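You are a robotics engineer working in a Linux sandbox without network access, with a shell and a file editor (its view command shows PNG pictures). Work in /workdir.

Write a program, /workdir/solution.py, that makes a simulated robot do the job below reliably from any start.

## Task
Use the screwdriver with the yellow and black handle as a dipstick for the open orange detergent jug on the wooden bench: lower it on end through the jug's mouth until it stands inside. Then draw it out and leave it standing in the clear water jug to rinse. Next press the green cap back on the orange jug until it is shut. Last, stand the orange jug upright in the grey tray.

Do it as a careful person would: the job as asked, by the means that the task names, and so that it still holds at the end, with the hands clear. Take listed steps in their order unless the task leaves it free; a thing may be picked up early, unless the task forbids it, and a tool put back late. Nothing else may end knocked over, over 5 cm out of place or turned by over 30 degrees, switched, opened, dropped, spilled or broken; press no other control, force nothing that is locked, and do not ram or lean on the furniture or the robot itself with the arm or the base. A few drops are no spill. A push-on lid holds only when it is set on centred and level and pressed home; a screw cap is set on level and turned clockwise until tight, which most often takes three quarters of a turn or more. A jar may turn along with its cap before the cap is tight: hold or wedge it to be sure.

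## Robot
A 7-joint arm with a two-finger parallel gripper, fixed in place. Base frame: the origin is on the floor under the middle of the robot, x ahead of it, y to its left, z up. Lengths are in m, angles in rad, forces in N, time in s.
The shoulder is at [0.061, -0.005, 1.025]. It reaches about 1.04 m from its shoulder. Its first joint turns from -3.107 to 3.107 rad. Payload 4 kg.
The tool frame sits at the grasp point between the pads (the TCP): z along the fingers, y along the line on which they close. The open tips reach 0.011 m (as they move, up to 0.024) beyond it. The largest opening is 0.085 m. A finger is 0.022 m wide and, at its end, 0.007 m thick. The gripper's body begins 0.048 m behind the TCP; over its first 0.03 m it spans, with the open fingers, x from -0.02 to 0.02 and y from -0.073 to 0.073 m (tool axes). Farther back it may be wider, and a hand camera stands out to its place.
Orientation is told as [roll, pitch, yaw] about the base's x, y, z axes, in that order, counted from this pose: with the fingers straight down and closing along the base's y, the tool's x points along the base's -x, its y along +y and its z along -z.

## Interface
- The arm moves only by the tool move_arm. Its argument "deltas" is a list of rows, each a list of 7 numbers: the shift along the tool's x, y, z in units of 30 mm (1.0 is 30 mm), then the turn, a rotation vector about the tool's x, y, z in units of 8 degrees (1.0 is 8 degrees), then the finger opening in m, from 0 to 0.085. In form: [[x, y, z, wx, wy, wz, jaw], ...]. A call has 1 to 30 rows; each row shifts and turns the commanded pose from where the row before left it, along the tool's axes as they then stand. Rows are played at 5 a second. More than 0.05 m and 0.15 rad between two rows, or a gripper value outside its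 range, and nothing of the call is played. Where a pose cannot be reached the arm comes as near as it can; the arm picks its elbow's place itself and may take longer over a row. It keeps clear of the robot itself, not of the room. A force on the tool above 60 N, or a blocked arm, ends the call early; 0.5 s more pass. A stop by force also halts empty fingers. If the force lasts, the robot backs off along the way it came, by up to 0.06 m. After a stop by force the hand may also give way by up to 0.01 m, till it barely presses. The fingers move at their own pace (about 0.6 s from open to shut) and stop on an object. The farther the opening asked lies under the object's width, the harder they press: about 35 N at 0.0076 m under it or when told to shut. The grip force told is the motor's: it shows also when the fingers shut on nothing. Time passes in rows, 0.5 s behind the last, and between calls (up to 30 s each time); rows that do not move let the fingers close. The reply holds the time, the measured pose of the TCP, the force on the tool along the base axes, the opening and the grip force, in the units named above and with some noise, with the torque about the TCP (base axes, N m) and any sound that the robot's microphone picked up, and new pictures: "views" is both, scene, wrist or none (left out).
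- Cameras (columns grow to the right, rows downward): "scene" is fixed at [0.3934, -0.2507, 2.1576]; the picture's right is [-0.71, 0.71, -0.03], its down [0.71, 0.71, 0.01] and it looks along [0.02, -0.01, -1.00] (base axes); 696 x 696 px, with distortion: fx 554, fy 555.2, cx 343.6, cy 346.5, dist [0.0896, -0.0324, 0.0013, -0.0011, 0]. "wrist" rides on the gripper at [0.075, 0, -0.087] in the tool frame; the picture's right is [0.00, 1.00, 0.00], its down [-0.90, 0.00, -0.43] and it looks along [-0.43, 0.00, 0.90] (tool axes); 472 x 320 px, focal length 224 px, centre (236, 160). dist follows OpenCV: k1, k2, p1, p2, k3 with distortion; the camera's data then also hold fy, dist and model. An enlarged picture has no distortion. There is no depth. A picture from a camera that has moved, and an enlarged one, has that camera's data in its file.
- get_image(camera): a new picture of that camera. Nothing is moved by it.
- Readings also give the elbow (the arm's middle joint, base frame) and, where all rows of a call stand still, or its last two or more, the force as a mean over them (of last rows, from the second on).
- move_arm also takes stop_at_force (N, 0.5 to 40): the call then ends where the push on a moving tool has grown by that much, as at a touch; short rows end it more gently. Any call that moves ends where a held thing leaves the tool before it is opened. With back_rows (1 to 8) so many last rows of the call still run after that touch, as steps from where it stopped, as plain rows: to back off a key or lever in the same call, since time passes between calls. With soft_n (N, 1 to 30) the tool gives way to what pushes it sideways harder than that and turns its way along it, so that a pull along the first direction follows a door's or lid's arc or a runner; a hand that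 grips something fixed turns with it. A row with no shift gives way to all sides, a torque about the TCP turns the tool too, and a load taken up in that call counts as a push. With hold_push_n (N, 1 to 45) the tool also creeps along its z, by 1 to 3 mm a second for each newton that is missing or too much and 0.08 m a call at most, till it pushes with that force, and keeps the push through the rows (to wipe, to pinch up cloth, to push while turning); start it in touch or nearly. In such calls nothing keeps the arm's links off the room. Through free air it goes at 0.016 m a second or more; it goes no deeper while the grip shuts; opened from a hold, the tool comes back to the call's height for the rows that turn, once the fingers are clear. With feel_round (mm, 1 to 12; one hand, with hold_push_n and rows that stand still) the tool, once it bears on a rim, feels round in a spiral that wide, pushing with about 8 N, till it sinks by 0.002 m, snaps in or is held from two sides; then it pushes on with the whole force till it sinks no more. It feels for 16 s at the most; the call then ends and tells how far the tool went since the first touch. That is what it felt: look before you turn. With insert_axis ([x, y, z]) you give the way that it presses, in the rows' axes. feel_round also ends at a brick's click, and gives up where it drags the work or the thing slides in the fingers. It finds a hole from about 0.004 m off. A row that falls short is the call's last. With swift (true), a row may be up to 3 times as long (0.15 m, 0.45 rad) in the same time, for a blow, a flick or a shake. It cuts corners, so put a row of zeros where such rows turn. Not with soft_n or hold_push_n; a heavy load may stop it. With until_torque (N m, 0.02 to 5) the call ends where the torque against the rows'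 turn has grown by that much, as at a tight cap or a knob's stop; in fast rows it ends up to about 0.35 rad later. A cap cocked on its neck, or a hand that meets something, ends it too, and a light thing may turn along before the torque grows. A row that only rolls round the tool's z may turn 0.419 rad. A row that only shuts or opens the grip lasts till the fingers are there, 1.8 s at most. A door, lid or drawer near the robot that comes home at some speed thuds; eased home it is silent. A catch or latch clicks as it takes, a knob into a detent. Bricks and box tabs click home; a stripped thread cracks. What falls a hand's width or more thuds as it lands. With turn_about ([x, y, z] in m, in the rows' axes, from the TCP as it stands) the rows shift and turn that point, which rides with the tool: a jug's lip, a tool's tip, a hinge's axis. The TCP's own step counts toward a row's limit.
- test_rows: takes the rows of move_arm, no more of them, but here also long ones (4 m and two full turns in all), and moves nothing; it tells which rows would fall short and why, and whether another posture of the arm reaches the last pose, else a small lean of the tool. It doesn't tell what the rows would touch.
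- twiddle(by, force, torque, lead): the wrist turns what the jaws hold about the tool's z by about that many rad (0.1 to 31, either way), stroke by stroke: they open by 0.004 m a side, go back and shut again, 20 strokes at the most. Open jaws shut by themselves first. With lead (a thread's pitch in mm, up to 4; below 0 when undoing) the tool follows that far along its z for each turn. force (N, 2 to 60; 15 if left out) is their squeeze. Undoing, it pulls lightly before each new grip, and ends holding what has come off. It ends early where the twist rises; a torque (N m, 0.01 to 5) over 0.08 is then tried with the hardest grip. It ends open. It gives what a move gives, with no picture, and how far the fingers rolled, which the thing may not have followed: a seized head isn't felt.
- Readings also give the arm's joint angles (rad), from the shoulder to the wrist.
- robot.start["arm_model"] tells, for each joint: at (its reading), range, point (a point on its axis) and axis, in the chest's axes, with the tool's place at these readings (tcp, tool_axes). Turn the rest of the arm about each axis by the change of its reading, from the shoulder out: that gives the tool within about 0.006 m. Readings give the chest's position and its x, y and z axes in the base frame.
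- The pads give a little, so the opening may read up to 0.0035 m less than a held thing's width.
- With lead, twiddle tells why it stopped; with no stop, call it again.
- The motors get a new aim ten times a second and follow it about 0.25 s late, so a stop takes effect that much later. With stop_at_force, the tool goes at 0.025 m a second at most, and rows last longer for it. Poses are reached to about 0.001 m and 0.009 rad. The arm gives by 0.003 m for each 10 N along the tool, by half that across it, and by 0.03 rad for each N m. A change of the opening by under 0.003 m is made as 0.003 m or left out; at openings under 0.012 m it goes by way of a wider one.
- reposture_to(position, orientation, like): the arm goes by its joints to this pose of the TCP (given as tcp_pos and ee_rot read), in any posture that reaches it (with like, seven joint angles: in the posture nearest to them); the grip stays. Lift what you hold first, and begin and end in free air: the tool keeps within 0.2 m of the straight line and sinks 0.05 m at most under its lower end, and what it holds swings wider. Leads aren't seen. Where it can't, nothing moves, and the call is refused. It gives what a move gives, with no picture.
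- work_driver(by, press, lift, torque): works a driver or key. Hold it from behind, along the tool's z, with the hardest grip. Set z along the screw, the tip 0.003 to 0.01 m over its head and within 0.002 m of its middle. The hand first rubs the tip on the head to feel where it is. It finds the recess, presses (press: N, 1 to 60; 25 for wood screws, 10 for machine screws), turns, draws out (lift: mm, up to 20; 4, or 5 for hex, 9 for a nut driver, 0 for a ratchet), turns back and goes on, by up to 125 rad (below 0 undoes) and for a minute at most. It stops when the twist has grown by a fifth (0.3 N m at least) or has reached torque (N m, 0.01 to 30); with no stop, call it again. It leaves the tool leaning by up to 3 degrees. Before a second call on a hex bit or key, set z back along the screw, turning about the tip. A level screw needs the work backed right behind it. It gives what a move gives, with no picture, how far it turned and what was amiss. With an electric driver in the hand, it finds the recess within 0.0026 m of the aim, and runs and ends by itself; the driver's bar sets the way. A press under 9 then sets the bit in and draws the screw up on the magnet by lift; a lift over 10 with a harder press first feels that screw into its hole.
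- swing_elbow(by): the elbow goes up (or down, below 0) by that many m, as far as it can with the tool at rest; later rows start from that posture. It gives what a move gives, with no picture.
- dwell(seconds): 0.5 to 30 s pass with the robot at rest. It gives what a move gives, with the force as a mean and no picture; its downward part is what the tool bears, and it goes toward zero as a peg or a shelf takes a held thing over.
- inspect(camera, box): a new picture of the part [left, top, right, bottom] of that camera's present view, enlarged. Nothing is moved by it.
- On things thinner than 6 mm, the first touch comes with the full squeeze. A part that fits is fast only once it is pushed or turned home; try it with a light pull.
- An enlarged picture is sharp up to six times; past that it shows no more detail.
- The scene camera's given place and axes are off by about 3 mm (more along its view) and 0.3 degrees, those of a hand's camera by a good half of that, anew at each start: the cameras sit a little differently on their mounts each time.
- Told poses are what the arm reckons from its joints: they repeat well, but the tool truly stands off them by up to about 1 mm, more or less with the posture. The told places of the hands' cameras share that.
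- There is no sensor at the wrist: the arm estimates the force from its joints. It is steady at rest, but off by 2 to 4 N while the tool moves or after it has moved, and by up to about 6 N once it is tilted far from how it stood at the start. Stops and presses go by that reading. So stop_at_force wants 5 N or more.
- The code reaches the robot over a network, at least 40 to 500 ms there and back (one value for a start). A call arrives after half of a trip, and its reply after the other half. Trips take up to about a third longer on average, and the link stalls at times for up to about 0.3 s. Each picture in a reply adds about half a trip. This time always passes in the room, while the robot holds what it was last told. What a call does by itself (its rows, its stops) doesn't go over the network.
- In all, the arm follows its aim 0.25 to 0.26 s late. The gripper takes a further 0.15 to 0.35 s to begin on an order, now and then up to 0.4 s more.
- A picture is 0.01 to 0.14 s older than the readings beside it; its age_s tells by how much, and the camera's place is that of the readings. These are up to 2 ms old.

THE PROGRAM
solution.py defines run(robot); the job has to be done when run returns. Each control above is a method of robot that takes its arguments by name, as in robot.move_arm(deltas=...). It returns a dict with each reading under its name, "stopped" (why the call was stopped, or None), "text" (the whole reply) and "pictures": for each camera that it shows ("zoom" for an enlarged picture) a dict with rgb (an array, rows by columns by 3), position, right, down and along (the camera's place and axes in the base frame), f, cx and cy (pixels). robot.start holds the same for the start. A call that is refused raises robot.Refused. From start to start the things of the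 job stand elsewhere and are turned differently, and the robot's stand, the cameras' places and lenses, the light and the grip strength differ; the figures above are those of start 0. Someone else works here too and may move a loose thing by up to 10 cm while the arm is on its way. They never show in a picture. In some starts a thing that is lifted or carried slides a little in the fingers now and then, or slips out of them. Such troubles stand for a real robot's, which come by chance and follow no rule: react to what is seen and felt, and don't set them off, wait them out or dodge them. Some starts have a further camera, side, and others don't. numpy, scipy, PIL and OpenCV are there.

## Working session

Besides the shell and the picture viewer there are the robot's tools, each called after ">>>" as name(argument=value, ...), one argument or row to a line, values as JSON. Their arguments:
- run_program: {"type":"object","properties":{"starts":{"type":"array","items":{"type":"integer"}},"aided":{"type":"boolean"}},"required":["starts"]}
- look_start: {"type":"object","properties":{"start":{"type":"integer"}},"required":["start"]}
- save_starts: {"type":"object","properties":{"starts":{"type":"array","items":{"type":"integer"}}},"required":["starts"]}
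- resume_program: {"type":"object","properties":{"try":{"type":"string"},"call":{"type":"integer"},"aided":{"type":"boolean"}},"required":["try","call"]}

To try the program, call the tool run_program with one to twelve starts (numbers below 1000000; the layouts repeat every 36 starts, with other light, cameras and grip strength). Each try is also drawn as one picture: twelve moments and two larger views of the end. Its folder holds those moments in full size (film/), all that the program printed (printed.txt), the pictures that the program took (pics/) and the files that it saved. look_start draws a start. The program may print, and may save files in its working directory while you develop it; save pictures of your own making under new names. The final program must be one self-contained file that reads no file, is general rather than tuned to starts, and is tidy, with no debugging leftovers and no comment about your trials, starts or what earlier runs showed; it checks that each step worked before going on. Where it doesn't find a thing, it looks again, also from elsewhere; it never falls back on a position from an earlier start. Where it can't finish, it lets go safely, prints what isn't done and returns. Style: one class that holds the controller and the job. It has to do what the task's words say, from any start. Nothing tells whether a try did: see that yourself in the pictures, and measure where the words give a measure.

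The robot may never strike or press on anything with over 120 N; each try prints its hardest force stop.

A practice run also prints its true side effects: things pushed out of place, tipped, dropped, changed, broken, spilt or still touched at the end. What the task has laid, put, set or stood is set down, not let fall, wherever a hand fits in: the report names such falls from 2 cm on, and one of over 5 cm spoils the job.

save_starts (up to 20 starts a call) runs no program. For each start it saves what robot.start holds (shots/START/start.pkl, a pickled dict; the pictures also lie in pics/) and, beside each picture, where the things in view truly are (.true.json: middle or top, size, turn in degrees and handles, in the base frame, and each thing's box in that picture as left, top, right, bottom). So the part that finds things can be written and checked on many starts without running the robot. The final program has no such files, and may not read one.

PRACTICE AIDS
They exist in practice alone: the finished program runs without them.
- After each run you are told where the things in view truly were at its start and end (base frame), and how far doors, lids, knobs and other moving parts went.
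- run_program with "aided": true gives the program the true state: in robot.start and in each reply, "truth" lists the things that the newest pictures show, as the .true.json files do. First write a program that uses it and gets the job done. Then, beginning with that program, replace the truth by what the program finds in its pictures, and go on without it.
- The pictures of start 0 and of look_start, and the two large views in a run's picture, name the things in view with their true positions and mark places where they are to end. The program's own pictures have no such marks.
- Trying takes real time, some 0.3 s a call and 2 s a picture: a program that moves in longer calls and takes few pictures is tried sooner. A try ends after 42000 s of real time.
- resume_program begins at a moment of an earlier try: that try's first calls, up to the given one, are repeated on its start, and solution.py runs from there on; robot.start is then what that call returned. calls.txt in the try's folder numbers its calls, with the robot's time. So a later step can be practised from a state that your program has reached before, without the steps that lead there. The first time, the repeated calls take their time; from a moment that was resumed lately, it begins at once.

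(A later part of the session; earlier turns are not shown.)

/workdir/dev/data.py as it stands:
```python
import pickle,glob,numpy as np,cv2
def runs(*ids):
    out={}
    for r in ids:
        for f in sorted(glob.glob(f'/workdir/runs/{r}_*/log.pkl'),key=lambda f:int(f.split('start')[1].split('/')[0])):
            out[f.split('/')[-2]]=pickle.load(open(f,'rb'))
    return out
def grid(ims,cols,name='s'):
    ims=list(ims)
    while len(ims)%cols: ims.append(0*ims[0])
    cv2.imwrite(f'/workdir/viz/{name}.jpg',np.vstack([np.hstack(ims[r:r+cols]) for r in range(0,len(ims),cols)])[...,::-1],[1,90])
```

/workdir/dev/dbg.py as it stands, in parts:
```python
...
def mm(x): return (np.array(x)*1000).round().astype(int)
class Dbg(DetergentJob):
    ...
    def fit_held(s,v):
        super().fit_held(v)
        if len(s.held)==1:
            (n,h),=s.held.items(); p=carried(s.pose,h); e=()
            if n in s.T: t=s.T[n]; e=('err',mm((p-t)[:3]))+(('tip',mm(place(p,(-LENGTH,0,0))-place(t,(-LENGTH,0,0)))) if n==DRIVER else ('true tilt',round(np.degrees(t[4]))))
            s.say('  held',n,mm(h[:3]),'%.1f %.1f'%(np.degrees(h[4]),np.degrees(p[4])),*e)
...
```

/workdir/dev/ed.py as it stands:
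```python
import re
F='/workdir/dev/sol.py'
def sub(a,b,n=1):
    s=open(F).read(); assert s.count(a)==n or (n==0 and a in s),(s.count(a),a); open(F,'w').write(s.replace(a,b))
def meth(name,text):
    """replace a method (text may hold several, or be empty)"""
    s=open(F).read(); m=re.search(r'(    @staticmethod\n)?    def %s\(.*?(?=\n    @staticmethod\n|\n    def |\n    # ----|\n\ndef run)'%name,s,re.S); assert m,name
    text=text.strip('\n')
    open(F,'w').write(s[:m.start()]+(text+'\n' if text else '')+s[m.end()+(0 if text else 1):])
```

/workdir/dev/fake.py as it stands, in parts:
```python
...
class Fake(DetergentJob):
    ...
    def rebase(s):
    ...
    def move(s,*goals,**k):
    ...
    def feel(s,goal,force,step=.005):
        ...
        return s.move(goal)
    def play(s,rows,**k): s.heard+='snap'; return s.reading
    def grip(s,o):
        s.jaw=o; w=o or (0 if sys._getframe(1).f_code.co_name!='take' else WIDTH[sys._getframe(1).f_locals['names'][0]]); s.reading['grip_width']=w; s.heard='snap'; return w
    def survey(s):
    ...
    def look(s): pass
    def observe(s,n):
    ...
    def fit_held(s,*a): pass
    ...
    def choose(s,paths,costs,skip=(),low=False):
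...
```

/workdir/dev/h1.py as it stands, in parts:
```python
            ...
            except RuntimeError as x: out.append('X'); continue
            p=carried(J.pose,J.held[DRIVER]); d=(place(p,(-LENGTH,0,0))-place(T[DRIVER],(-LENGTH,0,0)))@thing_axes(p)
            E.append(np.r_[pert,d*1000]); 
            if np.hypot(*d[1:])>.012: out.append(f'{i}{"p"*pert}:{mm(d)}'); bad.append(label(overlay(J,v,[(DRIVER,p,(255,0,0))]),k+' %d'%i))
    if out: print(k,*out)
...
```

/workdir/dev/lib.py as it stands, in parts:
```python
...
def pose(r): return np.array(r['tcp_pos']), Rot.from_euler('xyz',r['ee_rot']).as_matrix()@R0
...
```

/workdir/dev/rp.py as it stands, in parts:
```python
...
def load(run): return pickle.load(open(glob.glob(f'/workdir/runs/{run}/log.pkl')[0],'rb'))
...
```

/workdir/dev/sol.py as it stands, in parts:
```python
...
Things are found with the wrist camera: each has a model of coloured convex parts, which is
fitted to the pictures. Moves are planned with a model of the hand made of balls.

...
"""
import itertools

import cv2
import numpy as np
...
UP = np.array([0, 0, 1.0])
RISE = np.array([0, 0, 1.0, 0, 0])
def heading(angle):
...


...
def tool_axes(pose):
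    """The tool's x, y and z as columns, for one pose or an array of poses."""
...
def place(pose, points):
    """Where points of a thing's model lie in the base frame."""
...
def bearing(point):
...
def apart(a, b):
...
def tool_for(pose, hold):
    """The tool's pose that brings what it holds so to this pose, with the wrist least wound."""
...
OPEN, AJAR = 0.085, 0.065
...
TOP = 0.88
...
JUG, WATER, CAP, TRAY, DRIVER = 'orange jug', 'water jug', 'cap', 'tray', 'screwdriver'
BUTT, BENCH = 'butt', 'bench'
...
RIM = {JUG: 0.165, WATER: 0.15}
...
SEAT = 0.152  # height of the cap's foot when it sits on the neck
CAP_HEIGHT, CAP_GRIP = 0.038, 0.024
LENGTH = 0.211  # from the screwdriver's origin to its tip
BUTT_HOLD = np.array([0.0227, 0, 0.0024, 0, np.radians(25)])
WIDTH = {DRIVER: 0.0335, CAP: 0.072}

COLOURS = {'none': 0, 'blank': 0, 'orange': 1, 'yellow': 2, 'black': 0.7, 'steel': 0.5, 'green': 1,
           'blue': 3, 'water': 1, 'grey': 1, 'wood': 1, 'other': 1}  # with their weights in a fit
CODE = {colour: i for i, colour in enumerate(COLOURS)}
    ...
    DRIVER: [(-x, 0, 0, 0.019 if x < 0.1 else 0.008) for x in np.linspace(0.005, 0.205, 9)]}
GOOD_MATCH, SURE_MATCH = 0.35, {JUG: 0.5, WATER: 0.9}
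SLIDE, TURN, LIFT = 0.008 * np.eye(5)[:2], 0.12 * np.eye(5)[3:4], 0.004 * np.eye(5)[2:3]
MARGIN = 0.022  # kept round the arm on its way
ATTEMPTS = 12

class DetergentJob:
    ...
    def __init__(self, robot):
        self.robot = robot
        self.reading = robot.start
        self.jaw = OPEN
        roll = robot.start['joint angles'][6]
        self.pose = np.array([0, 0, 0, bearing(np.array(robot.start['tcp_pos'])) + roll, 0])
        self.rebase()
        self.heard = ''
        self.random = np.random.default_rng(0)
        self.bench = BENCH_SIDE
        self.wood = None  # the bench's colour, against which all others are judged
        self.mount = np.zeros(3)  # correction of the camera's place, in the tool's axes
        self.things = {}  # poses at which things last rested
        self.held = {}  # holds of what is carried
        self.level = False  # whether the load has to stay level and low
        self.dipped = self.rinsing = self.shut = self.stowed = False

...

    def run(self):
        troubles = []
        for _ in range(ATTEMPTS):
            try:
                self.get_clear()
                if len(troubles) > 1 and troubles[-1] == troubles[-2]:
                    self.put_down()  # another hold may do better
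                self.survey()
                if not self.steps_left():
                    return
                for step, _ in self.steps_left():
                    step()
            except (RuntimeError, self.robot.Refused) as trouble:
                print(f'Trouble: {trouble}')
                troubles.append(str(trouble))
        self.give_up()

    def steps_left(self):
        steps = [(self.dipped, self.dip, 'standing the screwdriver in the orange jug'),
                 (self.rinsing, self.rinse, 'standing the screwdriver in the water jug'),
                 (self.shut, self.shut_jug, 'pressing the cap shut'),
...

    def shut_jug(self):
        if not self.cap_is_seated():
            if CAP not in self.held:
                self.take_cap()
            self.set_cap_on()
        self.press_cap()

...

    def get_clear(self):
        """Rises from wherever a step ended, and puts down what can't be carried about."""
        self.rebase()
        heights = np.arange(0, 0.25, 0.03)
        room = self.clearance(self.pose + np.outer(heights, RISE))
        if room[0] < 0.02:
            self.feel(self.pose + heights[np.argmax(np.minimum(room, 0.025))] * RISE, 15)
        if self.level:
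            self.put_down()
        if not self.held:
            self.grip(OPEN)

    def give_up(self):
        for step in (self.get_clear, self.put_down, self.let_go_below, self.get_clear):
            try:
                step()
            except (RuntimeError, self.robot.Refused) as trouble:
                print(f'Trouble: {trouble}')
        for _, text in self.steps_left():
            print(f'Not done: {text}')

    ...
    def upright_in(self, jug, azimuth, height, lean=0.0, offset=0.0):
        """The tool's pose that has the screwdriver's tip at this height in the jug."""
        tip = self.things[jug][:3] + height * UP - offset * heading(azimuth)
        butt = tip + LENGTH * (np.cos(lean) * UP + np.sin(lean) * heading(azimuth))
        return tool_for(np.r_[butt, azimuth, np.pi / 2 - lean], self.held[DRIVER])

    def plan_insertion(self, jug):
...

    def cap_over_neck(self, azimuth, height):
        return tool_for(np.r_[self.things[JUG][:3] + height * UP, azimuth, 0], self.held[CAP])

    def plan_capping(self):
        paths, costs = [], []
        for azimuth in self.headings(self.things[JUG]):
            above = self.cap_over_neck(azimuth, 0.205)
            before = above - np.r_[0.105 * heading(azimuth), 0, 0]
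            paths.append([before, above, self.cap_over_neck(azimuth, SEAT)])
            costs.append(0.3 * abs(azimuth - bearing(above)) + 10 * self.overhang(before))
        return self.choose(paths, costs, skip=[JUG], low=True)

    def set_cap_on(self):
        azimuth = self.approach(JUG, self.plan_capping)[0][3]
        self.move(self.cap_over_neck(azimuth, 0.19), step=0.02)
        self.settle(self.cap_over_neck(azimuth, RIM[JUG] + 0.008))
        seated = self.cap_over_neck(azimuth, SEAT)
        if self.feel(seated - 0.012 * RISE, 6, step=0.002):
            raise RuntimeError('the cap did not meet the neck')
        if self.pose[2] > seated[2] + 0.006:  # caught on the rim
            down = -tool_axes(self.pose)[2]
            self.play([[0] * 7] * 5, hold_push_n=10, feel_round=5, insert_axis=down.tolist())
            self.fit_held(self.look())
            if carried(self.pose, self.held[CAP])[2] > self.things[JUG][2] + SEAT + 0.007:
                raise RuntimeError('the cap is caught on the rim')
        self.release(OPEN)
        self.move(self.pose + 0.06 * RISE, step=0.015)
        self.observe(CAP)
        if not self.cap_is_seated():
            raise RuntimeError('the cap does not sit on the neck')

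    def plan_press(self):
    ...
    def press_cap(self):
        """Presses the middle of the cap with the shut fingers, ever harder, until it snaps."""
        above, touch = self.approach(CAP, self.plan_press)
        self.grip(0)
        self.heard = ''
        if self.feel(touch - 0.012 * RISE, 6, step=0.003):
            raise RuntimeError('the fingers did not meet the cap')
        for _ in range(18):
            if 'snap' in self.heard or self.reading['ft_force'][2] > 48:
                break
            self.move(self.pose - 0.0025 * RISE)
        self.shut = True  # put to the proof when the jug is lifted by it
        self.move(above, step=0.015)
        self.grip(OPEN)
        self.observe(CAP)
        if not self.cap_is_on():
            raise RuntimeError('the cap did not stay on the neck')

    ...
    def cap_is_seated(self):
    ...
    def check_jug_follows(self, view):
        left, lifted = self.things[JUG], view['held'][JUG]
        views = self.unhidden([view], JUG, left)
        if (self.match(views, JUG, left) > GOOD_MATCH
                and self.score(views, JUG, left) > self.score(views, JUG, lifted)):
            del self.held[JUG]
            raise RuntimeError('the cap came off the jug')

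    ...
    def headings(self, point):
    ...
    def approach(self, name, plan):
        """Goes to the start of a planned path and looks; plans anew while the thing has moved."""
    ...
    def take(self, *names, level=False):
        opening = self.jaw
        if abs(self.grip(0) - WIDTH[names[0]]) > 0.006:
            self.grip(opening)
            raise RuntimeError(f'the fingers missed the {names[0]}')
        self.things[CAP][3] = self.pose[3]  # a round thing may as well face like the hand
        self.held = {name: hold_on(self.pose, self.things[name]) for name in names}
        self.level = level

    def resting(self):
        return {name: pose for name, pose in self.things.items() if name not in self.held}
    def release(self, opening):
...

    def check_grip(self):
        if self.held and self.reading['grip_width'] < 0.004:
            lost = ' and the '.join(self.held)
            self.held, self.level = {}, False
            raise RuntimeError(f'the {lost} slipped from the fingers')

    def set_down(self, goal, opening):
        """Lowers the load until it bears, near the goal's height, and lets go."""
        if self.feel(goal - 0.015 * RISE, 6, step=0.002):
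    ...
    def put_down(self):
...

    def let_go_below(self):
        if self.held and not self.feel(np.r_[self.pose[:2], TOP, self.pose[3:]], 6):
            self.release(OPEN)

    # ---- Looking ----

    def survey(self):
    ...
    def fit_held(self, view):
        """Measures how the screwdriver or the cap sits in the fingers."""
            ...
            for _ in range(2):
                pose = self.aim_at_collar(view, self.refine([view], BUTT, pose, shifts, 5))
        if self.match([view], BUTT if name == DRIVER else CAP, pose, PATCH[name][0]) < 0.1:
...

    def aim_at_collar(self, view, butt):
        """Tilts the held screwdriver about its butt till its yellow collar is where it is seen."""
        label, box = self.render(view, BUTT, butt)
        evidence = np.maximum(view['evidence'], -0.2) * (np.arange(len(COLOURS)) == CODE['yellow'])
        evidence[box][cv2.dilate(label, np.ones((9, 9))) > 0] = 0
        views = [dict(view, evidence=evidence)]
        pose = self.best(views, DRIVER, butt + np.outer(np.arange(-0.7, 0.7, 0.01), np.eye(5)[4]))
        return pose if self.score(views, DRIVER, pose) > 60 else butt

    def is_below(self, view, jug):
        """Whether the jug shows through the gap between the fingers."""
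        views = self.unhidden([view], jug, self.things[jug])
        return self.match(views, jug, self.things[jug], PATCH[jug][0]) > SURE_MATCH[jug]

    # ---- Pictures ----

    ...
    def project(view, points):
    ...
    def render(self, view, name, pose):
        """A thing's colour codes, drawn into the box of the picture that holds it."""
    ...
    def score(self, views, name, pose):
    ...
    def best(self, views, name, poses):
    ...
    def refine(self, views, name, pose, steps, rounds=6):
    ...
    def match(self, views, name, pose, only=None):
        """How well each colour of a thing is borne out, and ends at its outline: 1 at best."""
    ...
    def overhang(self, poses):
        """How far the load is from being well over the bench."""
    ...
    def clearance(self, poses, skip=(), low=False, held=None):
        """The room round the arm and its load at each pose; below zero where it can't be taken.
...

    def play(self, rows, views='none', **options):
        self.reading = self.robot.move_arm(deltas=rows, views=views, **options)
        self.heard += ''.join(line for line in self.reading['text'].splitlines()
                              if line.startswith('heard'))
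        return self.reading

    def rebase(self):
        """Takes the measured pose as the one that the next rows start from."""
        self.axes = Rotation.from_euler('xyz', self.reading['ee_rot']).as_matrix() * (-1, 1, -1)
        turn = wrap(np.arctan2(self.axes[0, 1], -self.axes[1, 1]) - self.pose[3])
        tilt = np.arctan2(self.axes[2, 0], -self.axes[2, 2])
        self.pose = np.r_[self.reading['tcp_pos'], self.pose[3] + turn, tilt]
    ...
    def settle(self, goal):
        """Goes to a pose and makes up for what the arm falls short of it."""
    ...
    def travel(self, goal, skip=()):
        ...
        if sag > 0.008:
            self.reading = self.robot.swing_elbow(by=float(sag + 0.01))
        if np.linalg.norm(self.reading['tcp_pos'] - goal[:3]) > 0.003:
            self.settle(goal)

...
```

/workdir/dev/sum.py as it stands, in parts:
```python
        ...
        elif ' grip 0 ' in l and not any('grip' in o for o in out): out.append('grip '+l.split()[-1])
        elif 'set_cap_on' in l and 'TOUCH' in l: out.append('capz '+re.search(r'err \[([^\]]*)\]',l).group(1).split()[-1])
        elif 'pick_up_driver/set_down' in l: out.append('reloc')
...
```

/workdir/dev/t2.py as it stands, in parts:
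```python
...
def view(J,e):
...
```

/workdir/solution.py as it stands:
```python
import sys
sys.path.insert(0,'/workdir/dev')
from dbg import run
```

```bash
cd /workdir/dev
python - <<'E'
from ed import *
meth('run','''
    def run(self):
        troubles = []
        for _ in range(ATTEMPTS):
            try:
                self.get_clear()
                if troubles[-3:] == 3 * troubles[-1:]:
                    self.let_go_below()
                elif troubles[-2:] == 2 * troubles[-1:] or self.level:
                    self.put_down()  # another hold may do better
                self.survey()
                if not self.steps_left():
                    return
                for step, _ in self.steps_left():
                    step()
            except (RuntimeError, self.robot.Refused) as trouble:
                print(f'Trouble: {trouble}')
                troubles.append(str(trouble))
        self.give_up()
''')
meth('get_clear','''
    def get_clear(self):
        """Rises from wherever a step ended."""
        self.rebase()
        heights = np.arange(0, 0.25, 0.03)
        room = self.clearance(self.pose + np.outer(heights, RISE))
        if room[0] < 0.02:
            self.feel(self.pose + heights[np.argmax(np.minimum(room, 0.025))] * RISE, 15)
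        if not self.held:
            self.grip(OPEN)
''')
meth('let_go_below','''
    def let_go_below(self):
        if self.held and not self.feel(np.r_[self.pose[:2], TOP, self.pose[3:]], 6):
            self.release(OPEN)
            self.get_clear()
''')
sub("for step in (self.get_clear, self.put_down, self.let_go_below, self.get_clear):","for step in (self.get_clear, self.put_down, self.let_go_below):")
sub("ATTEMPTS = 12","ATTEMPTS = 16")
sub("import itertools\n","import itertools\nimport re\n")
sub("        self.heard = ''\n        self.random","        self.random")
meth('play','''
    def play(self, rows, views='none', **options):
        self.reading = self.robot.move_arm(deltas=rows, views=views, **options)
        self.listen()
        return self.reading

    def listen(self):
        """The cap snaps as it shuts, and pops as it opens."""
        for sound in re.findall(r'snap|pop', ' '.join(re.findall(r'heard:.*', self.reading['text']))):
            self.shut = sound == 'snap'
''')
sub("""            self.reading = self.robot.swing_elbow(by=float(sag + 0.01))
""","""            self.reading = self.robot.swing_elbow(by=float(sag + 0.01))
            self.listen()
""")
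sub("        self.heard = ''\n        if self.feel(touch","        if self.feel(touch")
sub("if 'snap' in self.heard or self.reading","if self.shut or self.reading")
sub("""    def shut_jug(self):
        if not self.cap_is_seated():""","""    def shut_jug(self):
        if not self.cap_is_seated():""")
meth('check_grip','''
    def check_grip(self):
        left = 'left the tool' in (self.reading['stopped'] or '')
        if self.held and (left or self.reading['grip_width'] < 0.004):
            lost = ' and the '.join(self.held)
            self.release(OPEN)
            raise RuntimeError(f'the {lost} slipped from the fingers')
''')
sub("""        if (self.match(views, JUG, left) > GOOD_MATCH
""","""        if (apart(left, lifted) > 0.06 and self.match(views, JUG, left) > GOOD_MATCH
""")
sub("{JUG: 0.5, WATER: 0.9}","{JUG: 0.5, WATER: 0.85}")
meth('cap_over_neck','''
    def cap_over_neck(self, azimuth, height, ahead=0.0, tilt=0.0):
        foot = self.things[JUG][:3] + (RIM[JUG] + height) * UP + ahead * heading(azimuth)
        return tool_for(np.r_[foot, azimuth, tilt], self.held[CAP])
''')
meth('plan_capping','''
    def plan_capping(self):
        paths, costs = [], []
        for azimuth in self.headings(self.things[JUG]):
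            path = [self.cap_over_neck(azimuth, *stage) for stage in CAPPING]
            paths.append([self.cap_over_neck(azimuth, 0.04, -0.105), *path])
            costs.append(0.3 * abs(azimuth - bearing(path[0])) + 10 * self.overhang(paths[-1][0]))
        return self.choose(paths, costs, skip=[JUG], low=True)
''')
meth('set_cap_on','''
    def set_cap_on(self):
        """Hooks the tilted cap's low edge over the neck, which centres it, and levels it."""
        azimuth = self.approach(JUG, self.plan_capping)[0][3]
        self.move(self.cap_over_neck(azimuth, *CAPPING[0]), step=0.02)
        self.fit_held(self.look())
        tilted, *hooking, seated = (self.cap_over_neck(azimuth, *stage) for stage in CAPPING[1:])
        self.settle(tilted)
        self.move(*hooking, step=0.008, stop_at_force=10)
        if self.feel(seated - 0.012 * RISE, 6, step=0.002):
            raise RuntimeError('the cap did not meet the neck')
        if self.pose[2] > seated[2] + 0.009:
            raise RuntimeError('the cap is caught on the rim')
        self.release(OPEN)
        self.move(self.pose + 0.06 * RISE, step=0.015)
        self.observe(CAP)
        if not self.cap_is_seated():
            raise RuntimeError('the cap does not sit on the neck')
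''')
sub("CAP_HEIGHT, CAP_GRIP = 0.038, 0.024\n","""CAP_HEIGHT, CAP_GRIP = 0.038, 0.024
# The cap's way onto the neck: its foot's height over the rim, its lead and its tilt.
CAPPING = [(0.03, 0, 0), (0.016, -0.004, 0.3), (0.004, -0.004, 0.3), (0.004, 0.0025, 0.3),
           (-0.005, 0.0035, 0), (-0.006, 0, 0), (SEAT - RIM[JUG], 0, 0)]
""")
s=open('fake.py').read()
s=s.replace("def play(s,rows,**k): s.heard+='snap'; return s.reading","def play(s,rows,**k): return s.reading").replace("; s.heard='snap'","")
open('fake.py','w').write(s)
E
grep -n "PIC" ../runs/012_start22/log.txt | sed -n 15,22p; grep -n "wrist" ../runs/012_start22/calls.txt | sed -n 15,22p | cut -c1-160; head -3 ../runs/012_start22/calls.txt | cut -c1-200
```

```text
73:122 PIC 14 shut_jug/take_cap/look_down_at
76:124 PIC 15 shut_jug/take_cap/approach
80:130 PIC 16 shut_jug/take_cap
84:134 PIC 17 shut_jug/set_cap_on/approach
93:146 PIC 18 shut_jug/set_cap_on
96:147 PIC 19 shut_jug/press_cap/approach
112:164 PIC 20 shut_jug/press_cap
115:168 PIC 21 stow_jug/look_down_at
1 1.3 s move_arm
2 6.2 s move_arm
3 7.0 s move_arm
```

```bash
cd /workdir/dev; awk '$2>129 && $2<139' ../runs/012_start22/calls.txt; python -c "
from rp import *
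L=load('012_start22'); print(L[17]['reading']['time_s'], L[17]['reading'].keys())"
cat > x1.py <<'E'
"""resumed experiment: hook the cap on with deliberate offsets"""
from dbg import *
import dbg
def restore(J,run,i):
    e=pickle.load(open(f'/workdir/runs/{run}/log.pkl','rb'))[i]
    for k,v in e['state'].items(): setattr(J,k,v)
    J.rebase(); J.jaw=0 if J.held else OPEN
class X(Dbg):
    def run(s):
        restore(s,'012_start22',17); s.dipped=s.rinsing=True
        for dx,dy in [(0,0),(3,0),(-3,0),(0,3),(0,-3),(3,3),(-3,-3),(0,5),(5,0),(-5,0)]:
            az=s.approach(JUG,s.plan_capping)[0][3]; j0=s.T[JUG].copy()
            s.things[JUG]=s.things[JUG]+np.r_[(dx*heading(az)+dy*heading(az+np.pi/2))/1000,0,0]
            s.move(s.cap_over_neck(az,*CAPPING[0]),step=.02); s.fit_held(s.look())
            tilted,*hooking,seated=(s.cap_over_neck(az,*st) for st in CAPPING[1:])
            s.settle(tilted); ok=s.move(*hooking,step=.008,stop_at_force=10)
            s.feel(seated-.012*RISE,6,step=.002); h=mm(s.pose[2]-seated[2]); s.look()
            print(dx,dy,ok,'height',h,'cap z',s.T[CAP][2].round(3),'tilt',np.degrees(s.T[CAP][4]).round(),'jug moved',mm((s.T[JUG]-j0)[:3]),np.degrees(s.T[JUG][4]).round(),s.shut)
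            s.move(s.pose+.05*RISE,step=.008)
def run(robot): dbg.run(robot,X)
E
sed -i 's/from dbg import run/from x1 import run/' ../solution.py
```

```text
60 129.6 s move_arm
61 131.6 s move_arm
62 133.8 s move_arm
63 134.5 s move_arm
64 136.5 s move_arm
65 137.5 s move_arm
66 138.2 s move_arm
134.5 dict_keys(['stopped', 'text', 'time_s', 'tcp_pos', 'ee_rot', 'ft_force', 'mean force', 'moment', 'grip_width', 'grasp_force', 'joint angles', 'elbow', "joints allow a turn about the tool's z of", 'chest position', 'chest axes'])
```

>>> resume_program(
  try="012_start22",
  call=63,
  aided=true,
)

```text
start 22: the program ran to its end; ended at 307 s after 110 calls; force stops 0; side effects: jug/cap is still touched; picture: runs/013_start22/film.png
truly, at the start (base frame, m): flat screwdriver middle [0.342, -0.534, 0.895], turned -81.0 degrees; detergent jug middle [0.589, -0.391, 0.962], turned -132.0 degrees; water jug middle [0.161, -0.666, 0.955], turned 162.0 degrees; odds and ends tray middle [0.769, -0.179, 0.895], turned -76.0 degrees
truly, at the end (base frame, m): flat screwdriver middle [0.177, -0.693, 0.988], turned 70.0 degrees; detergent jug middle [0.597, -0.389, 0.962], turned -137.0 degrees; water jug middle [0.161, -0.666, 0.955], turned 162.0 degrees; odds and ends tray middle [0.769, -0.179, 0.895], turned -76.0 degrees; detergent jug cap middle [0.613, -0.374, 1.102], turned 131.0 degrees; spacer middle [0.724, -0.529, 1.075], turned -127.0 degrees; bumper middle [0.779, -0.474, 1.141], turned -127.0 degrees; large wall plug middle [0.777, -0.476, 1.074], turned -129.0 degrees; spacers drawer middle [0.742, -0.549, 1.084], slid to -0.0 (shut 0.0, open 0.105); large plugs drawer middle [0.797, -0.493, 1.084], slid to 0.0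 (shut 0.0, open 0.105); eye screws drawer middle [0.742, -0.549, 1.154], slid to 0.0 (shut 0.0, open 0.105); bumpers drawer middle [0.797, -0.493, 1.154], slid to -0.0 (shut 0.0, open 0.105); end cap middle [0.666, -0.587, 1.079], turned -141.0 degrees; fender washer middle [0.832, -0.421, 1.07], turned -130.0 degrees; hose washer middle [0.669, -0.584, 1.211], turned -139.0 degrees; end caps drawer middle [0.687, -0.604, 1.084], slid to 0.0 (shut 0.0, open 0.105)
truly, parts that move: sandpaper drawer slides from 0 (shut) to 320 (open) mm: 0 at the start, 0 to 0 on the way, 0 at the end; end caps drawer slides from 0 (shut) to 105 (open) mm: 0 at the start, 0 to 0 on the way, 0 at the end; brass screws drawer slides from 0 (shut) to 105 (open) mm: 0 at the start, 0 to 0 on the way, 0 at the end; hose washers drawer slides from 0 (shut) to 105 (open) mm: 0 at the start, 0 to 0 on the way, 0 at the end; driver drawer slides from 0 (shut) to 320 (open) mm: 0 at the start, 0 to 0 on the way, 0 at the end; spacers drawer slides from 0 (shut) to 105 (open) mm: -0 at the start, -0 to -0 on the way, -0 at the end; eye screws drawer slides from 0 (shut) to 105 (open) mm: 0 at the start, 0 to 0 on the way, 0 at the end; shelf pins drawer slides from 0 (shut) to 105 (open) mm: 0 at the start, 0 to 0 on the way, 0 at the end
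0 0 True height 0 cap z 1.032 tilt 1.0 jug moved [ 2 -2  0] 0.0 False
3 0 True height 0 cap z 1.032 tilt 1.0 jug moved [ 4 -1  0] 0.0 False
-3 0 True height 0 cap z 1.032 tilt 0.0 jug moved [-2  0  0] 0.0 False
0 3 True height 0 cap z 1.033 tilt 3.0 jug moved [4 2 0] 0.0 False
0 -3 True height 7 cap z 1.041 tilt 7.0 jug moved [ 4 -3  0] 0.0 False
3 3 True height 11 cap z 1.047 tilt 5.0 jug moved [-1  0  0] 0.0 False
-3 -3 False height 15 cap z 1.047 tilt 4.0 jug moved [0 0 0] 0.0 False
0 5 True height 14 cap z 1.046 tilt 3.0 jug moved [0 2 0] 0.0 False
5 0 True height 2 cap z 1.033 tilt 1.0 jug moved [ 4 -2  0] 0.0 False
-5 0 True height 0 cap z 1.033 tilt 2.0 jug moved [-4  3  0] 0.0 False
```

```bash
cd /workdir/dev; python - <<'E'
from ed import *
sub("""CAPPING = [(0.03, 0, 0), (0.016, -0.004, 0.3), (0.004, -0.004, 0.3), (0.004, 0.0025, 0.3),
           (-0.005, 0.0035, 0), (-0.006, 0, 0), (SEAT - RIM[JUG], 0, 0)]""",
"""CAPPING = [(0.03, 0, 0), (0.024, -0.015, 0.42), (0.001, -0.015, 0.42), (0.001, 0, 0.42),
           (-0.006, 0.002, 0), (-0.007, 0, 0), (SEAT - RIM[JUG], 0, 0)]""")
E
sed -i 's/\[(0,0),(3,0).*(-5,0)\]/[(0,0),(0,3),(0,-3),(3,3),(-3,-3),(0,5),(0,-5),(5,0),(-5,0),(-3,4),(3,-4)]/' x1.py; timeout 500 python fake.py - | grep -E "plan|Trouble"
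```

```text
14 len 9.6 carry 4.29 over 0.01 ['shift 0.22 t0.2', '2via', 'plan_cap_grasp 9'] 2s
```

>>> resume_program(
  try="012_start22",
  call=63,
  aided=true,
)

```text
start 22: the program ran to its end; ended at 350 s after 121 calls; force stops 0; side effects: jug/cap is still touched; picture: runs/014_start22/film.png
truly, at the start (base frame, m): flat screwdriver middle [0.342, -0.534, 0.895], turned -81.0 degrees; detergent jug middle [0.589, -0.391, 0.962], turned -132.0 degrees; water jug middle [0.161, -0.666, 0.955], turned 162.0 degrees; odds and ends tray middle [0.769, -0.179, 0.895], turned -76.0 degrees
truly, at the end (base frame, m): flat screwdriver middle [0.177, -0.693, 0.988], turned 70.0 degrees; detergent jug middle [0.617, -0.393, 0.962], turned -131.0 degrees; water jug middle [0.161, -0.666, 0.955], turned 162.0 degrees; odds and ends tray middle [0.769, -0.179, 0.895], turned -76.0 degrees; detergent jug cap middle [0.631, -0.375, 1.103], turned 132.0 degrees; large wall plug middle [0.777, -0.476, 1.074], turned -129.0 degrees; bumper middle [0.779, -0.474, 1.141], turned -127.0 degrees; large plugs drawer middle [0.797, -0.493, 1.084], slid to 0.0 (shut 0.0, open 0.105); spacers drawer middle [0.742, -0.549, 1.084], slid to -0.0 (shut 0.0, open 0.105); fender washer middle [0.832, -0.421, 1.07], turned -130.0 degrees; bumpers drawer middle [0.797, -0.493, 1.154], slid to -0.0 (shut 0.0, open 0.105); eye screws drawer middle [0.742, -0.549, 1.154], slid to 0.0 (shut 0.0, open 0.105); end cap middle [0.666, -0.587, 1.079], turned -141.0 degrees; fender washers drawer middle [0.853, -0.438, 1.084], slid to 0.0 (shut 0.0, open 0.105); tape measure middle [0.708, -0.465, 0.913], turned 135.0 degrees; cable clips drawer middle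 [0.853, -0.438, 1.154], slid to -0.0 (shut 0.0, open 0.105)
truly, parts that move: spacers drawer slides from 0 (shut) to 105 (open) mm: -0 at the start, -0 to -0 on the way, -0 at the end; eye screws drawer slides from 0 (shut) to 105 (open) mm: 0 at the start, 0 to 0 on the way, 0 at the end; large plugs drawer slides from 0 (shut) to 105 (open) mm: 0 at the start, 0 to 0 on the way, 0 at the end; bumpers drawer slides from 0 (shut) to 105 (open) mm: -0 at the start, -0 to -0 on the way, -0 at the end; end caps drawer slides from 0 (shut) to 105 (open) mm: 0 at the start, 0 to 0 on the way, 0 at the end; brass screws drawer slides from 0 (shut) to 105 (open) mm: 0 at the start, 0 to 0 on the way, 0 at the end; fender washers drawer slides from 0 (shut) to 105 (open) mm: 0 at the start, 0 to 0 on the way, 0 at the end; shelf pins drawer slides from 0 (shut) to 105 (open) mm: 0 at the start, 0 to 0 on the way, 0 at the end
0 0 True height 1 cap z 1.032 tilt 0.0 jug moved [1 0 0] 0.0 False
0 3 True height 0 cap z 1.033 tilt 1.0 jug moved [3 2 0] 0.0 False
0 -3 True height 11 cap z 1.044 tilt 2.0 jug moved [0 0 0] 0.0 False
3 3 True height 1 cap z 1.033 tilt 2.0 jug moved [5 0 0] 0.0 False
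-3 -3 True height 11 cap z 1.044 tilt 3.0 jug moved [ 2 -1  0] 0.0 False
0 5 True height 1 cap z 1.034 tilt 4.0 jug moved [5 2 1] 0.0 False
0 -5 True height 8 cap z 1.043 tilt 6.0 jug moved [ 2 -1  1] 0.0 False
5 0 True height -2 cap z 1.034 tilt 4.0 jug moved [ 5 -2  0] 0.0 False
-5 0 True height 0 cap z 1.034 tilt 4.0 jug moved [-3  4  0] 0.0 False
-3 4 True height 10 cap z 1.045 tilt 4.0 jug moved [4 1 0] 0.0 False
3 -4 True height -1 cap z 1.033 tilt 2.0 jug moved [ 3 -6  1] 0.0 False
```

```bash
cd /workdir/dev; cat > x2.py <<'E'
from x1 import *
import cv2
class X2(Dbg):
    def run(s):
        restore(s,'012_start22',17); s.dipped=s.rinsing=True
        for dx,dy in [(0,-3),(-3,4)]:
            az=s.approach(JUG,s.plan_capping)[0][3]; j0=s.T[JUG].copy()
            s.things[JUG]=s.things[JUG]+np.r_[(dx*heading(az)+dy*heading(az+np.pi/2))/1000,0,0]
            s.move(s.cap_over_neck(az,*CAPPING[0]),step=.02); s.fit_held(s.look()); H=np.array([heading(az),heading(az+np.pi/2),UP])
            for st in CAPPING[1:]:
                ok=s.move(s.cap_over_neck(az,*st),step=.008,stop_at_force=10); r=s.play([[0]*7],views='wrist'); T={o['name']:o for o in r['truth']}
                c,j=T['detergent jug cap'],T['detergent jug']
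                print(st,ok,'cap mid',mm(H@(c['centre']-j0[:3])),c['tilt'],'jug',mm(H@(s.T[JUG]-j0)[:3]),j['tilt'],r['ft_force'],r['grip_width'])
            s.move(s.pose+.05*RISE,step=.008)
        s.travel(np.array([.4,-.25,1.3,-.5,.9]))
        for rot in ([0,-2.7,-.5],[0,-2.4,-.5],[0,-2.1,-.5]):
            try: r=s.robot.reposture_to(position=[.42,-.25,1.62],orientation=rot); break
            except s.robot.Refused as e: print(e)
        p=s.robot.get_image(camera='scene')['pictures']['scene']; u,v=s.project(p,np.array(r['tcp_pos']))
        z=s.robot.inspect(camera='scene',box=[int(u-70),int(v-70),int(u+70),int(v+70)])['pictures']['zoom']; cv2.imwrite('under.png',z['rgb'][...,::-1])
def run(robot): dbg.run(robot,X2)
E
sed -i 's/from x1 import run/from x2 import run/' ../solution.py
```

```text
(no output)
```

>>> resume_program(
  try="012_start22",
  call=63,
  aided=true,
)

```text
start 22: the program ran to its end; ended at 185 s after 40 calls; force stops 0; side effects: jug/cap is still touched; picture: runs/015_start22/film.png
truly, at the start (base frame, m): flat screwdriver middle [0.342, -0.534, 0.895], turned -81.0 degrees; detergent jug middle [0.589, -0.391, 0.962], turned -132.0 degrees; water jug middle [0.161, -0.666, 0.955], turned 162.0 degrees; odds and ends tray middle [0.769, -0.179, 0.895], turned -76.0 degrees
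truly, at the end (base frame, m): flat screwdriver middle [0.177, -0.693, 0.988], turned 70.0 degrees; detergent jug middle [0.595, -0.394, 0.962], turned -134.0 degrees; water jug middle [0.161, -0.666, 0.955], turned 162.0 degrees; odds and ends tray middle [0.769, -0.179, 0.895], turned -76.0 degrees; detergent jug cap middle [0.398, -0.246, 1.297], turned 142.0 degrees; flat washer middle [0.721, -0.532, 1.28], turned -144.0 degrees; hose washer middle [0.669, -0.584, 1.211], turned -139.0 degrees
truly, parts that move: spacers drawer slides from 0 (shut) to 105 (open) mm: -0 at the start, -0 to -0 on the way, -0 at the end; eye screws drawer slides from 0 (shut) to 105 (open) mm: 0 at the start, 0 to 0 on the way, 0 at the end; large plugs drawer slides from 0 (shut) to 105 (open) mm: 0 at the start, 0 to 0 on the way, 0 at the end; bumpers drawer slides from 0 (shut) to 105 (open) mm: -0 at the start, -0 to -0 on the way, -0 at the end; end caps drawer slides from 0 (shut) to 105 (open) mm: 0 at the start, 0 to 0 on the way, 0 at the end; brass screws drawer slides from 0 (shut) to 105 (open) mm: 0 at the start, 0 to 0 on the way, 0 at the end; fender washers drawer slides from 0 (shut) to 105 (open) mm: 0 at the start, 0 to 0 on the way, 0 at the end
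(0.024, -0.015, 0.42) True cap mid [-20  -4 207] 24 jug [0 0 0] 0 [-0.6, 0.3, 0.4] 0.0725
(0.001, -0.015, 0.42) True cap mid [-21  -3 184] 24 jug [0 0 0] 0 [0.2, -0.6, 0.5] 0.0725
(0.001, 0, 0.42) True cap mid [ -6  -4 183] 24 jug [3 0 1] 0 [-1.1, 0.3, -0.7] 0.0725
(-0.006, 0.002, 0) True cap mid [  3  -4 184] 3 jug [ 5 -1  0] 0 [-1.0, 2.3, 6.8] 0.0725
(-0.007, 0, 0) True cap mid [  1  -4 183] 8 jug [ 5 -1  0] 0 [1.0, 0.6, 7.0] 0.0725
(-0.013000000000000012, 0, 0) True cap mid [  1  -3 173] 2 jug [ 2 -3  1] 1 [0.9, 0.3, 2.9] 0.072
(0.024, -0.015, 0.42) True cap mid [-24   5 207] 25 jug [0 0 0] 0 [0.1, -0.3, -0.5] 0.072
(0.001, -0.015, 0.42) True cap mid [-24   5 184] 25 jug [0 0 0] 0 [-0.1, -0.4, 0.8] 0.072
(0.001, 0, 0.42) True cap mid [ -9   4 184] 25 jug [4 2 0] 0 [-1.1, 0.0, 0.3] 0.072
(-0.006, 0.002, 0) True cap mid [  0   4 185] 4 jug [5 2 0] 0 [-3.5, 1.8, 6.4] 0.072
(-0.007, 0, 0) True cap mid [  0   4 185] 5 jug [5 2 0] 0 [-1.8, -0.3, 7.4] 0.072
(-0.013000000000000012, 0, 0) True cap mid [ -4   4 182] 14 jug [5 2 1] 0 [-2.0, 0.4, 11.0] 0.0715
it found no way there; nothing moved
it found no way there; nothing moved
it found no way there; nothing moved
```

```bash
cd /workdir/dev; cat > x3.py <<'E'
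from x1 import *
VAR=dict(
 straight=[(.008,0,0)],
 v1=[(0.016,-0.004,0.3),(0.004,-0.004,0.3),(0.004,0.0025,0.3),(-0.005,0.0035,0),(-.006,0,0)],
 v2=[(0.024,-0.015,0.42),(0.002,-0.015,0.42),(0.002,0.001,0.42),(0.001,0.005,0.2),(-0.005,0.007,0),(-.006,.004,0)],
 v3=[(0.018,-0.012,0.3),(0.002,-0.012,0.3),(0.002,0.004,0.3),(0.001,0.007,0.15),(-0.005,0.008,0),(-.006,.006,0)])
class X3(Dbg):
    def run(s):
        restore(s,'012_start22',17); s.dipped=s.rinsing=True; home=s.things[JUG].copy()
        for name,V in VAR.items():
          out=[]
          for dx,dy in [(0,2),(0,-2),(2,2),(-2,-2),(2,-2),(-2,2),(0,3),(0,-3),(3,0),(-3,0)]:
            az=s.approach(JUG,s.plan_capping)[0][3]; j0=s.T[JUG].copy(); H=np.array([heading(az),heading(az+np.pi/2)])
            s.things[JUG]=s.things[JUG]+np.r_[np.array([dx,dy])@H/1000,0,0]
            s.move(s.cap_over_neck(az,.03),step=.02); s.fit_held(s.look()); e=mm(H@(s.T[CAP]-s.T[JUG])[:3])
            P=[s.cap_over_neck(az,*st) for st in V]; seated=s.cap_over_neck(az,-.013,V[-1][1])
            s.settle(P[0]); ok=len(P)<2 or s.move(*P[1:],step=.008,stop_at_force=8)
            s.feel(seated-.012*RISE,6,step=.002); h=mm(s.pose[2]-seated[2]); s.look()
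            out.append('%d,%d:%d/%d'%(*e,mm(s.T[CAP][2]-1.032),np.degrees(s.T[CAP][4])))
            if h<4:  # slide the jug back
                s.move(s.pose+np.r_[(home-s.things[JUG])[:2]-V[-1][1]*heading(az)[:2],0.001,0,0],step=.003)
            s.move(s.pose+.05*RISE,step=.008)
          print(name,*out)
def run(robot): dbg.run(robot,X3)
E
sed -i 's/from x2 import run/from x3 import run/' ../solution.py
```

```text
(no output)
```

>>> resume_program(
  try="012_start22",
  call=63,
  aided=true,
)

```text
start 22: the program ran to its end; ended at 836 s after 453 calls; force stops 0; side effects: none; picture: runs/016_start22/film.png
truly, at the start (base frame, m): flat screwdriver middle [0.342, -0.534, 0.895], turned -81.0 degrees; detergent jug middle [0.589, -0.391, 0.962], turned -132.0 degrees; water jug middle [0.161, -0.666, 0.955], turned 162.0 degrees; odds and ends tray middle [0.769, -0.179, 0.895], turned -76.0 degrees
truly, at the end (base frame, m): flat screwdriver middle [0.177, -0.693, 0.988], turned 70.0 degrees; detergent jug middle [0.582, -0.383, 0.962], turned -138.0 degrees; water jug middle [0.161, -0.666, 0.955], turned 162.0 degrees; odds and ends tray middle [0.769, -0.179, 0.895], turned -76.0 degrees; detergent jug cap middle [0.593, -0.367, 1.055], turned 115.0 degrees; spacer middle [0.724, -0.529, 1.075], turned -127.0 degrees; large wall plug middle [0.777, -0.476, 1.074], turned -129.0 degrees; bumper middle [0.779, -0.474, 1.141], turned -127.0 degrees; spacers drawer middle [0.742, -0.549, 1.084], slid to -0.0 (shut 0.0, open 0.105); end cap middle [0.666, -0.587, 1.079], turned -141.0 degrees; large plugs drawer middle [0.797, -0.493, 1.084], slid to 0.0 (shut 0.0, open 0.105); eye screws drawer middle [0.742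, -0.549, 1.154], slid to 0.0 (shut 0.0, open 0.105); bumpers drawer middle [0.797, -0.493, 1.154], slid to -0.0 (shut 0.0, open 0.105); fender washer middle [0.832, -0.421, 1.07], turned -130.0 degrees; tape measure middle [0.708, -0.465, 0.913], turned 135.0 degrees; end caps drawer middle [0.687, -0.604, 1.084], slid to 0.0 (shut 0.0, open 0.105)
truly, parts that move: spacers drawer slides from 0 (shut) to 105 (open) mm: -0 at the start, -0 to -0 on the way, -0 at the end; eye screws drawer slides from 0 (shut) to 105 (open) mm: 0 at the start, 0 to 0 on the way, 0 at the end; large plugs drawer slides from 0 (shut) to 105 (open) mm: 0 at the start, 0 to 0 on the way, 0 at the end; bumpers drawer slides from 0 (shut) to 105 (open) mm: -0 at the start, -0 to -0 on the way, -0 at the end; end caps drawer slides from 0 (shut) to 105 (open) mm: 0 at the start, 0 to 0 on the way, 0 at the end; brass screws drawer slides from 0 (shut) to 105 (open) mm: 0 at the start, 0 to 0 on the way, 0 at the end; fender washers drawer slides from 0 (shut) to 105 (open) mm: 0 at the start, 0 to 0 on the way, 0 at the end; shelf pins drawer slides from 0 (shut) to 105 (open) mm: 0 at the start, 0 to 0 on the way, 0 at the end
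straight 2,2:13/1 2,-1:13/1 4,3:13/2 -3,-2:0/1 3,-2:12/4 -1,2:15/3 0,4:15/3 0,-3:12/3 3,0:10/7 -3,1:16/5
v1 0,2:1/2 1,-2:1/2 1,2:14/4 -3,-2:1/3 1,-3:1/3 -4,2:1/2 1,5:2/5 0,-3:2/5 4,1:1/4 -4,1:1/3
v2 0,3:3/6 0,-2:2/5 2,2:2/4 -2,-2:0/0 1,-2:0/0 -3,1:0/0 -1,4:0/0 0,-3:0/0 4,0:2/3 -3,1:2/3
              ~~~~~~^^^^^^^^^^^^^^^^^^^^^^^^^^^^^^^^^^
  File "/workdir/dev/dbg.py", line 25, in move
    ok=super().move(*g,**k); r=s.reading
  File "/workdir/dev/sol.py", line 1098, in move
    self.check_grip()
    ~~~~~~~~~~~~~~~^^
  File "/workdir/dev/sol.py", line 588, in check_grip
    raise RuntimeError(f'the {lost} slipped from the fingers')
RuntimeError: the cap slipped from the fingers
```

```bash
cd /workdir/dev; grep -v "^  \|Trace" ../runs/016_start22/log.txt | tail -12 | cut -c1-170; python - <<'E'
from ed import *
sub("""CAPPING = [(0.03, 0, 0), (0.024, -0.015, 0.42), (0.001, -0.015, 0.42), (0.001, 0, 0.42),
           (-0.006, 0.002, 0), (-0.007, 0, 0), (SEAT - RIM[JUG], 0, 0)]""",
"""CAPPING = [(0.03, 0, 0), (0.024, -0.015, 0.42), (0.002, -0.015, 0.42), (0.002, 0.001, 0.42),
           (0.001, 0.005, 0.2), (-0.005, 0.007, 0), (-0.006, 0.004, 0), (SEAT - RIM[JUG], 0.004, 0)]""")
sub("self.move(*hooking, step=0.008, stop_at_force=10)","self.move(*hooking, step=0.008, stop_at_force=8)")
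E
sed -i 's/from x3 import run/from dbg import run/' ../solution.py; cat ../solution.py
```

```text
824  mv approach/travel [ 0.541 -0.326  1.13  -0.594  0.6  ] 1 err [0 1 0] [1.8, -0.6, -0.7] 0.0691 
825 PIC 117 approach
825   held cap [-39  -1  26] -34.4 -0.1 err [ 2  0 -1] true tilt 0
825   loc orange jug True [ 0.606 -0.373  0.88   3.803  0.   ] moved [-10   2   0] err [1 0 1] 1
827  mv  [ 0.617 -0.382  1.118 -0.594  0.6  ] 1 err [0 0 1] [-0.4, 1.0, -1.0] 0.0691 
828 PIC 118 
828   held cap [-38  -1  26] -34.4 -0.1 err [ 2  0 -1] true tilt 0
830  mv settle [ 0.595 -0.368  1.109 -0.594  0.9  ] 1 err [0 0 0] [1.1, -0.2, -0.2] 0.0691 
831  mv settle [ 0.595 -0.368  1.109 -0.594  0.9  ] 1 err [0 0 0] [0.2, 0.3, 0.5] 0.0691 
835 STOP stopped in row 10: the held thing left the tool; the commanded pose is now the measured one
836  grip 0.085 0.0852 0.1
RuntimeError: the cap slipped from the fingers
import sys
sys.path.insert(0,'/workdir/dev')
from dbg import run
```

```bash
cd /workdir/dev; python - <<'E'
from ed import *
meth('aim_at_collar','''
    def aim_at_collar(self, view, butt):
        """Tilts the held screwdriver about its butt till its yellow collar is where it is seen."""
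        label, box = self.render(view, BUTT, butt)
        evidence = np.maximum(view['evidence'], -0.2) * (np.arange(len(COLOURS)) == CODE['yellow'])
        evidence[box][cv2.dilate(label, np.ones((9, 9))) > 0] = 0
        views = [dict(view, evidence=evidence)]
        side, pitch = np.r_[tool_axes(self.pose)[:, 1], 0, 0], np.eye(5)[4]
        pose = self.best(views, DRIVER, butt + np.outer(np.arange(-0.7, 0.7, 0.01), pitch))
        pose = self.refine(views, DRIVER, pose, np.array([0.002 * side, 0.02 * pitch]), 3)
        if self.score(views, DRIVER, pose) < 60:
            return butt
        self.skew = (pose - butt) @ side / COLLAR
        return np.r_[butt[:4], pose[4]]
''')
sub("LENGTH = 0.211  # from the screwdriver's origin to its tip","COLLAR, LENGTH = 0.095, 0.211  # from the screwdriver's origin to its collar and its tip")
sub("""        self.level = False  # whether""","""        self.skew = 0.0  # the held screwdriver's angle toward the tool's y
        self.level = False  # whether""")
sub("""        self.level = level

    def resting""","""        self.level, self.skew = level, 0.0

    def resting""")
sub("""        butt = tip + LENGTH * (np.cos(lean) * UP + np.sin(lean) * heading(azimuth))
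""","""        butt = tip + LENGTH * (np.cos(lean) * UP + np.sin(lean) * heading(azimuth))
        butt += self.skew * (LENGTH - max(RIM[jug] - height, 0)) * heading(azimuth + np.pi / 2)
""")
s=open('h1.py').read()
s=s.replace("d=(place(p,(-LENGTH,0,0))-","d=(place(p,(-LENGTH,0,0))+J.skew*LENGTH*tool_axes(J.pose)[:,1]-").replace("if np.hypot(*d[1:])>.012","if np.hypot(*d[1:])>.012 and not pert").replace("n>5","n>8")
open('h1.py','w').write(s)
s=open('dbg.py').read()
s=s.replace("mm(place(p,(-LENGTH,0,0))-place","mm(place(p,(-LENGTH,0,0))+s.skew*LENGTH*tool_axes(s.pose)[:,1]-place")
open('dbg.py','w').write(s)
E
timeout 550 python h1.py old 011 012
```

```text
old08_start3 13:[ 3  0 21]
old09_start13 19:[-15 -10  94]
012_start25 15:[-7 12  1]
195 [ 0.     0.369 -0.044 -1.188] [0.    3.33  3.233 7.579]
195 [ 1.    -0.32  -0.113 -1.589] [ 0.     3.236  3.639 17.974]
0.129988431930542
```

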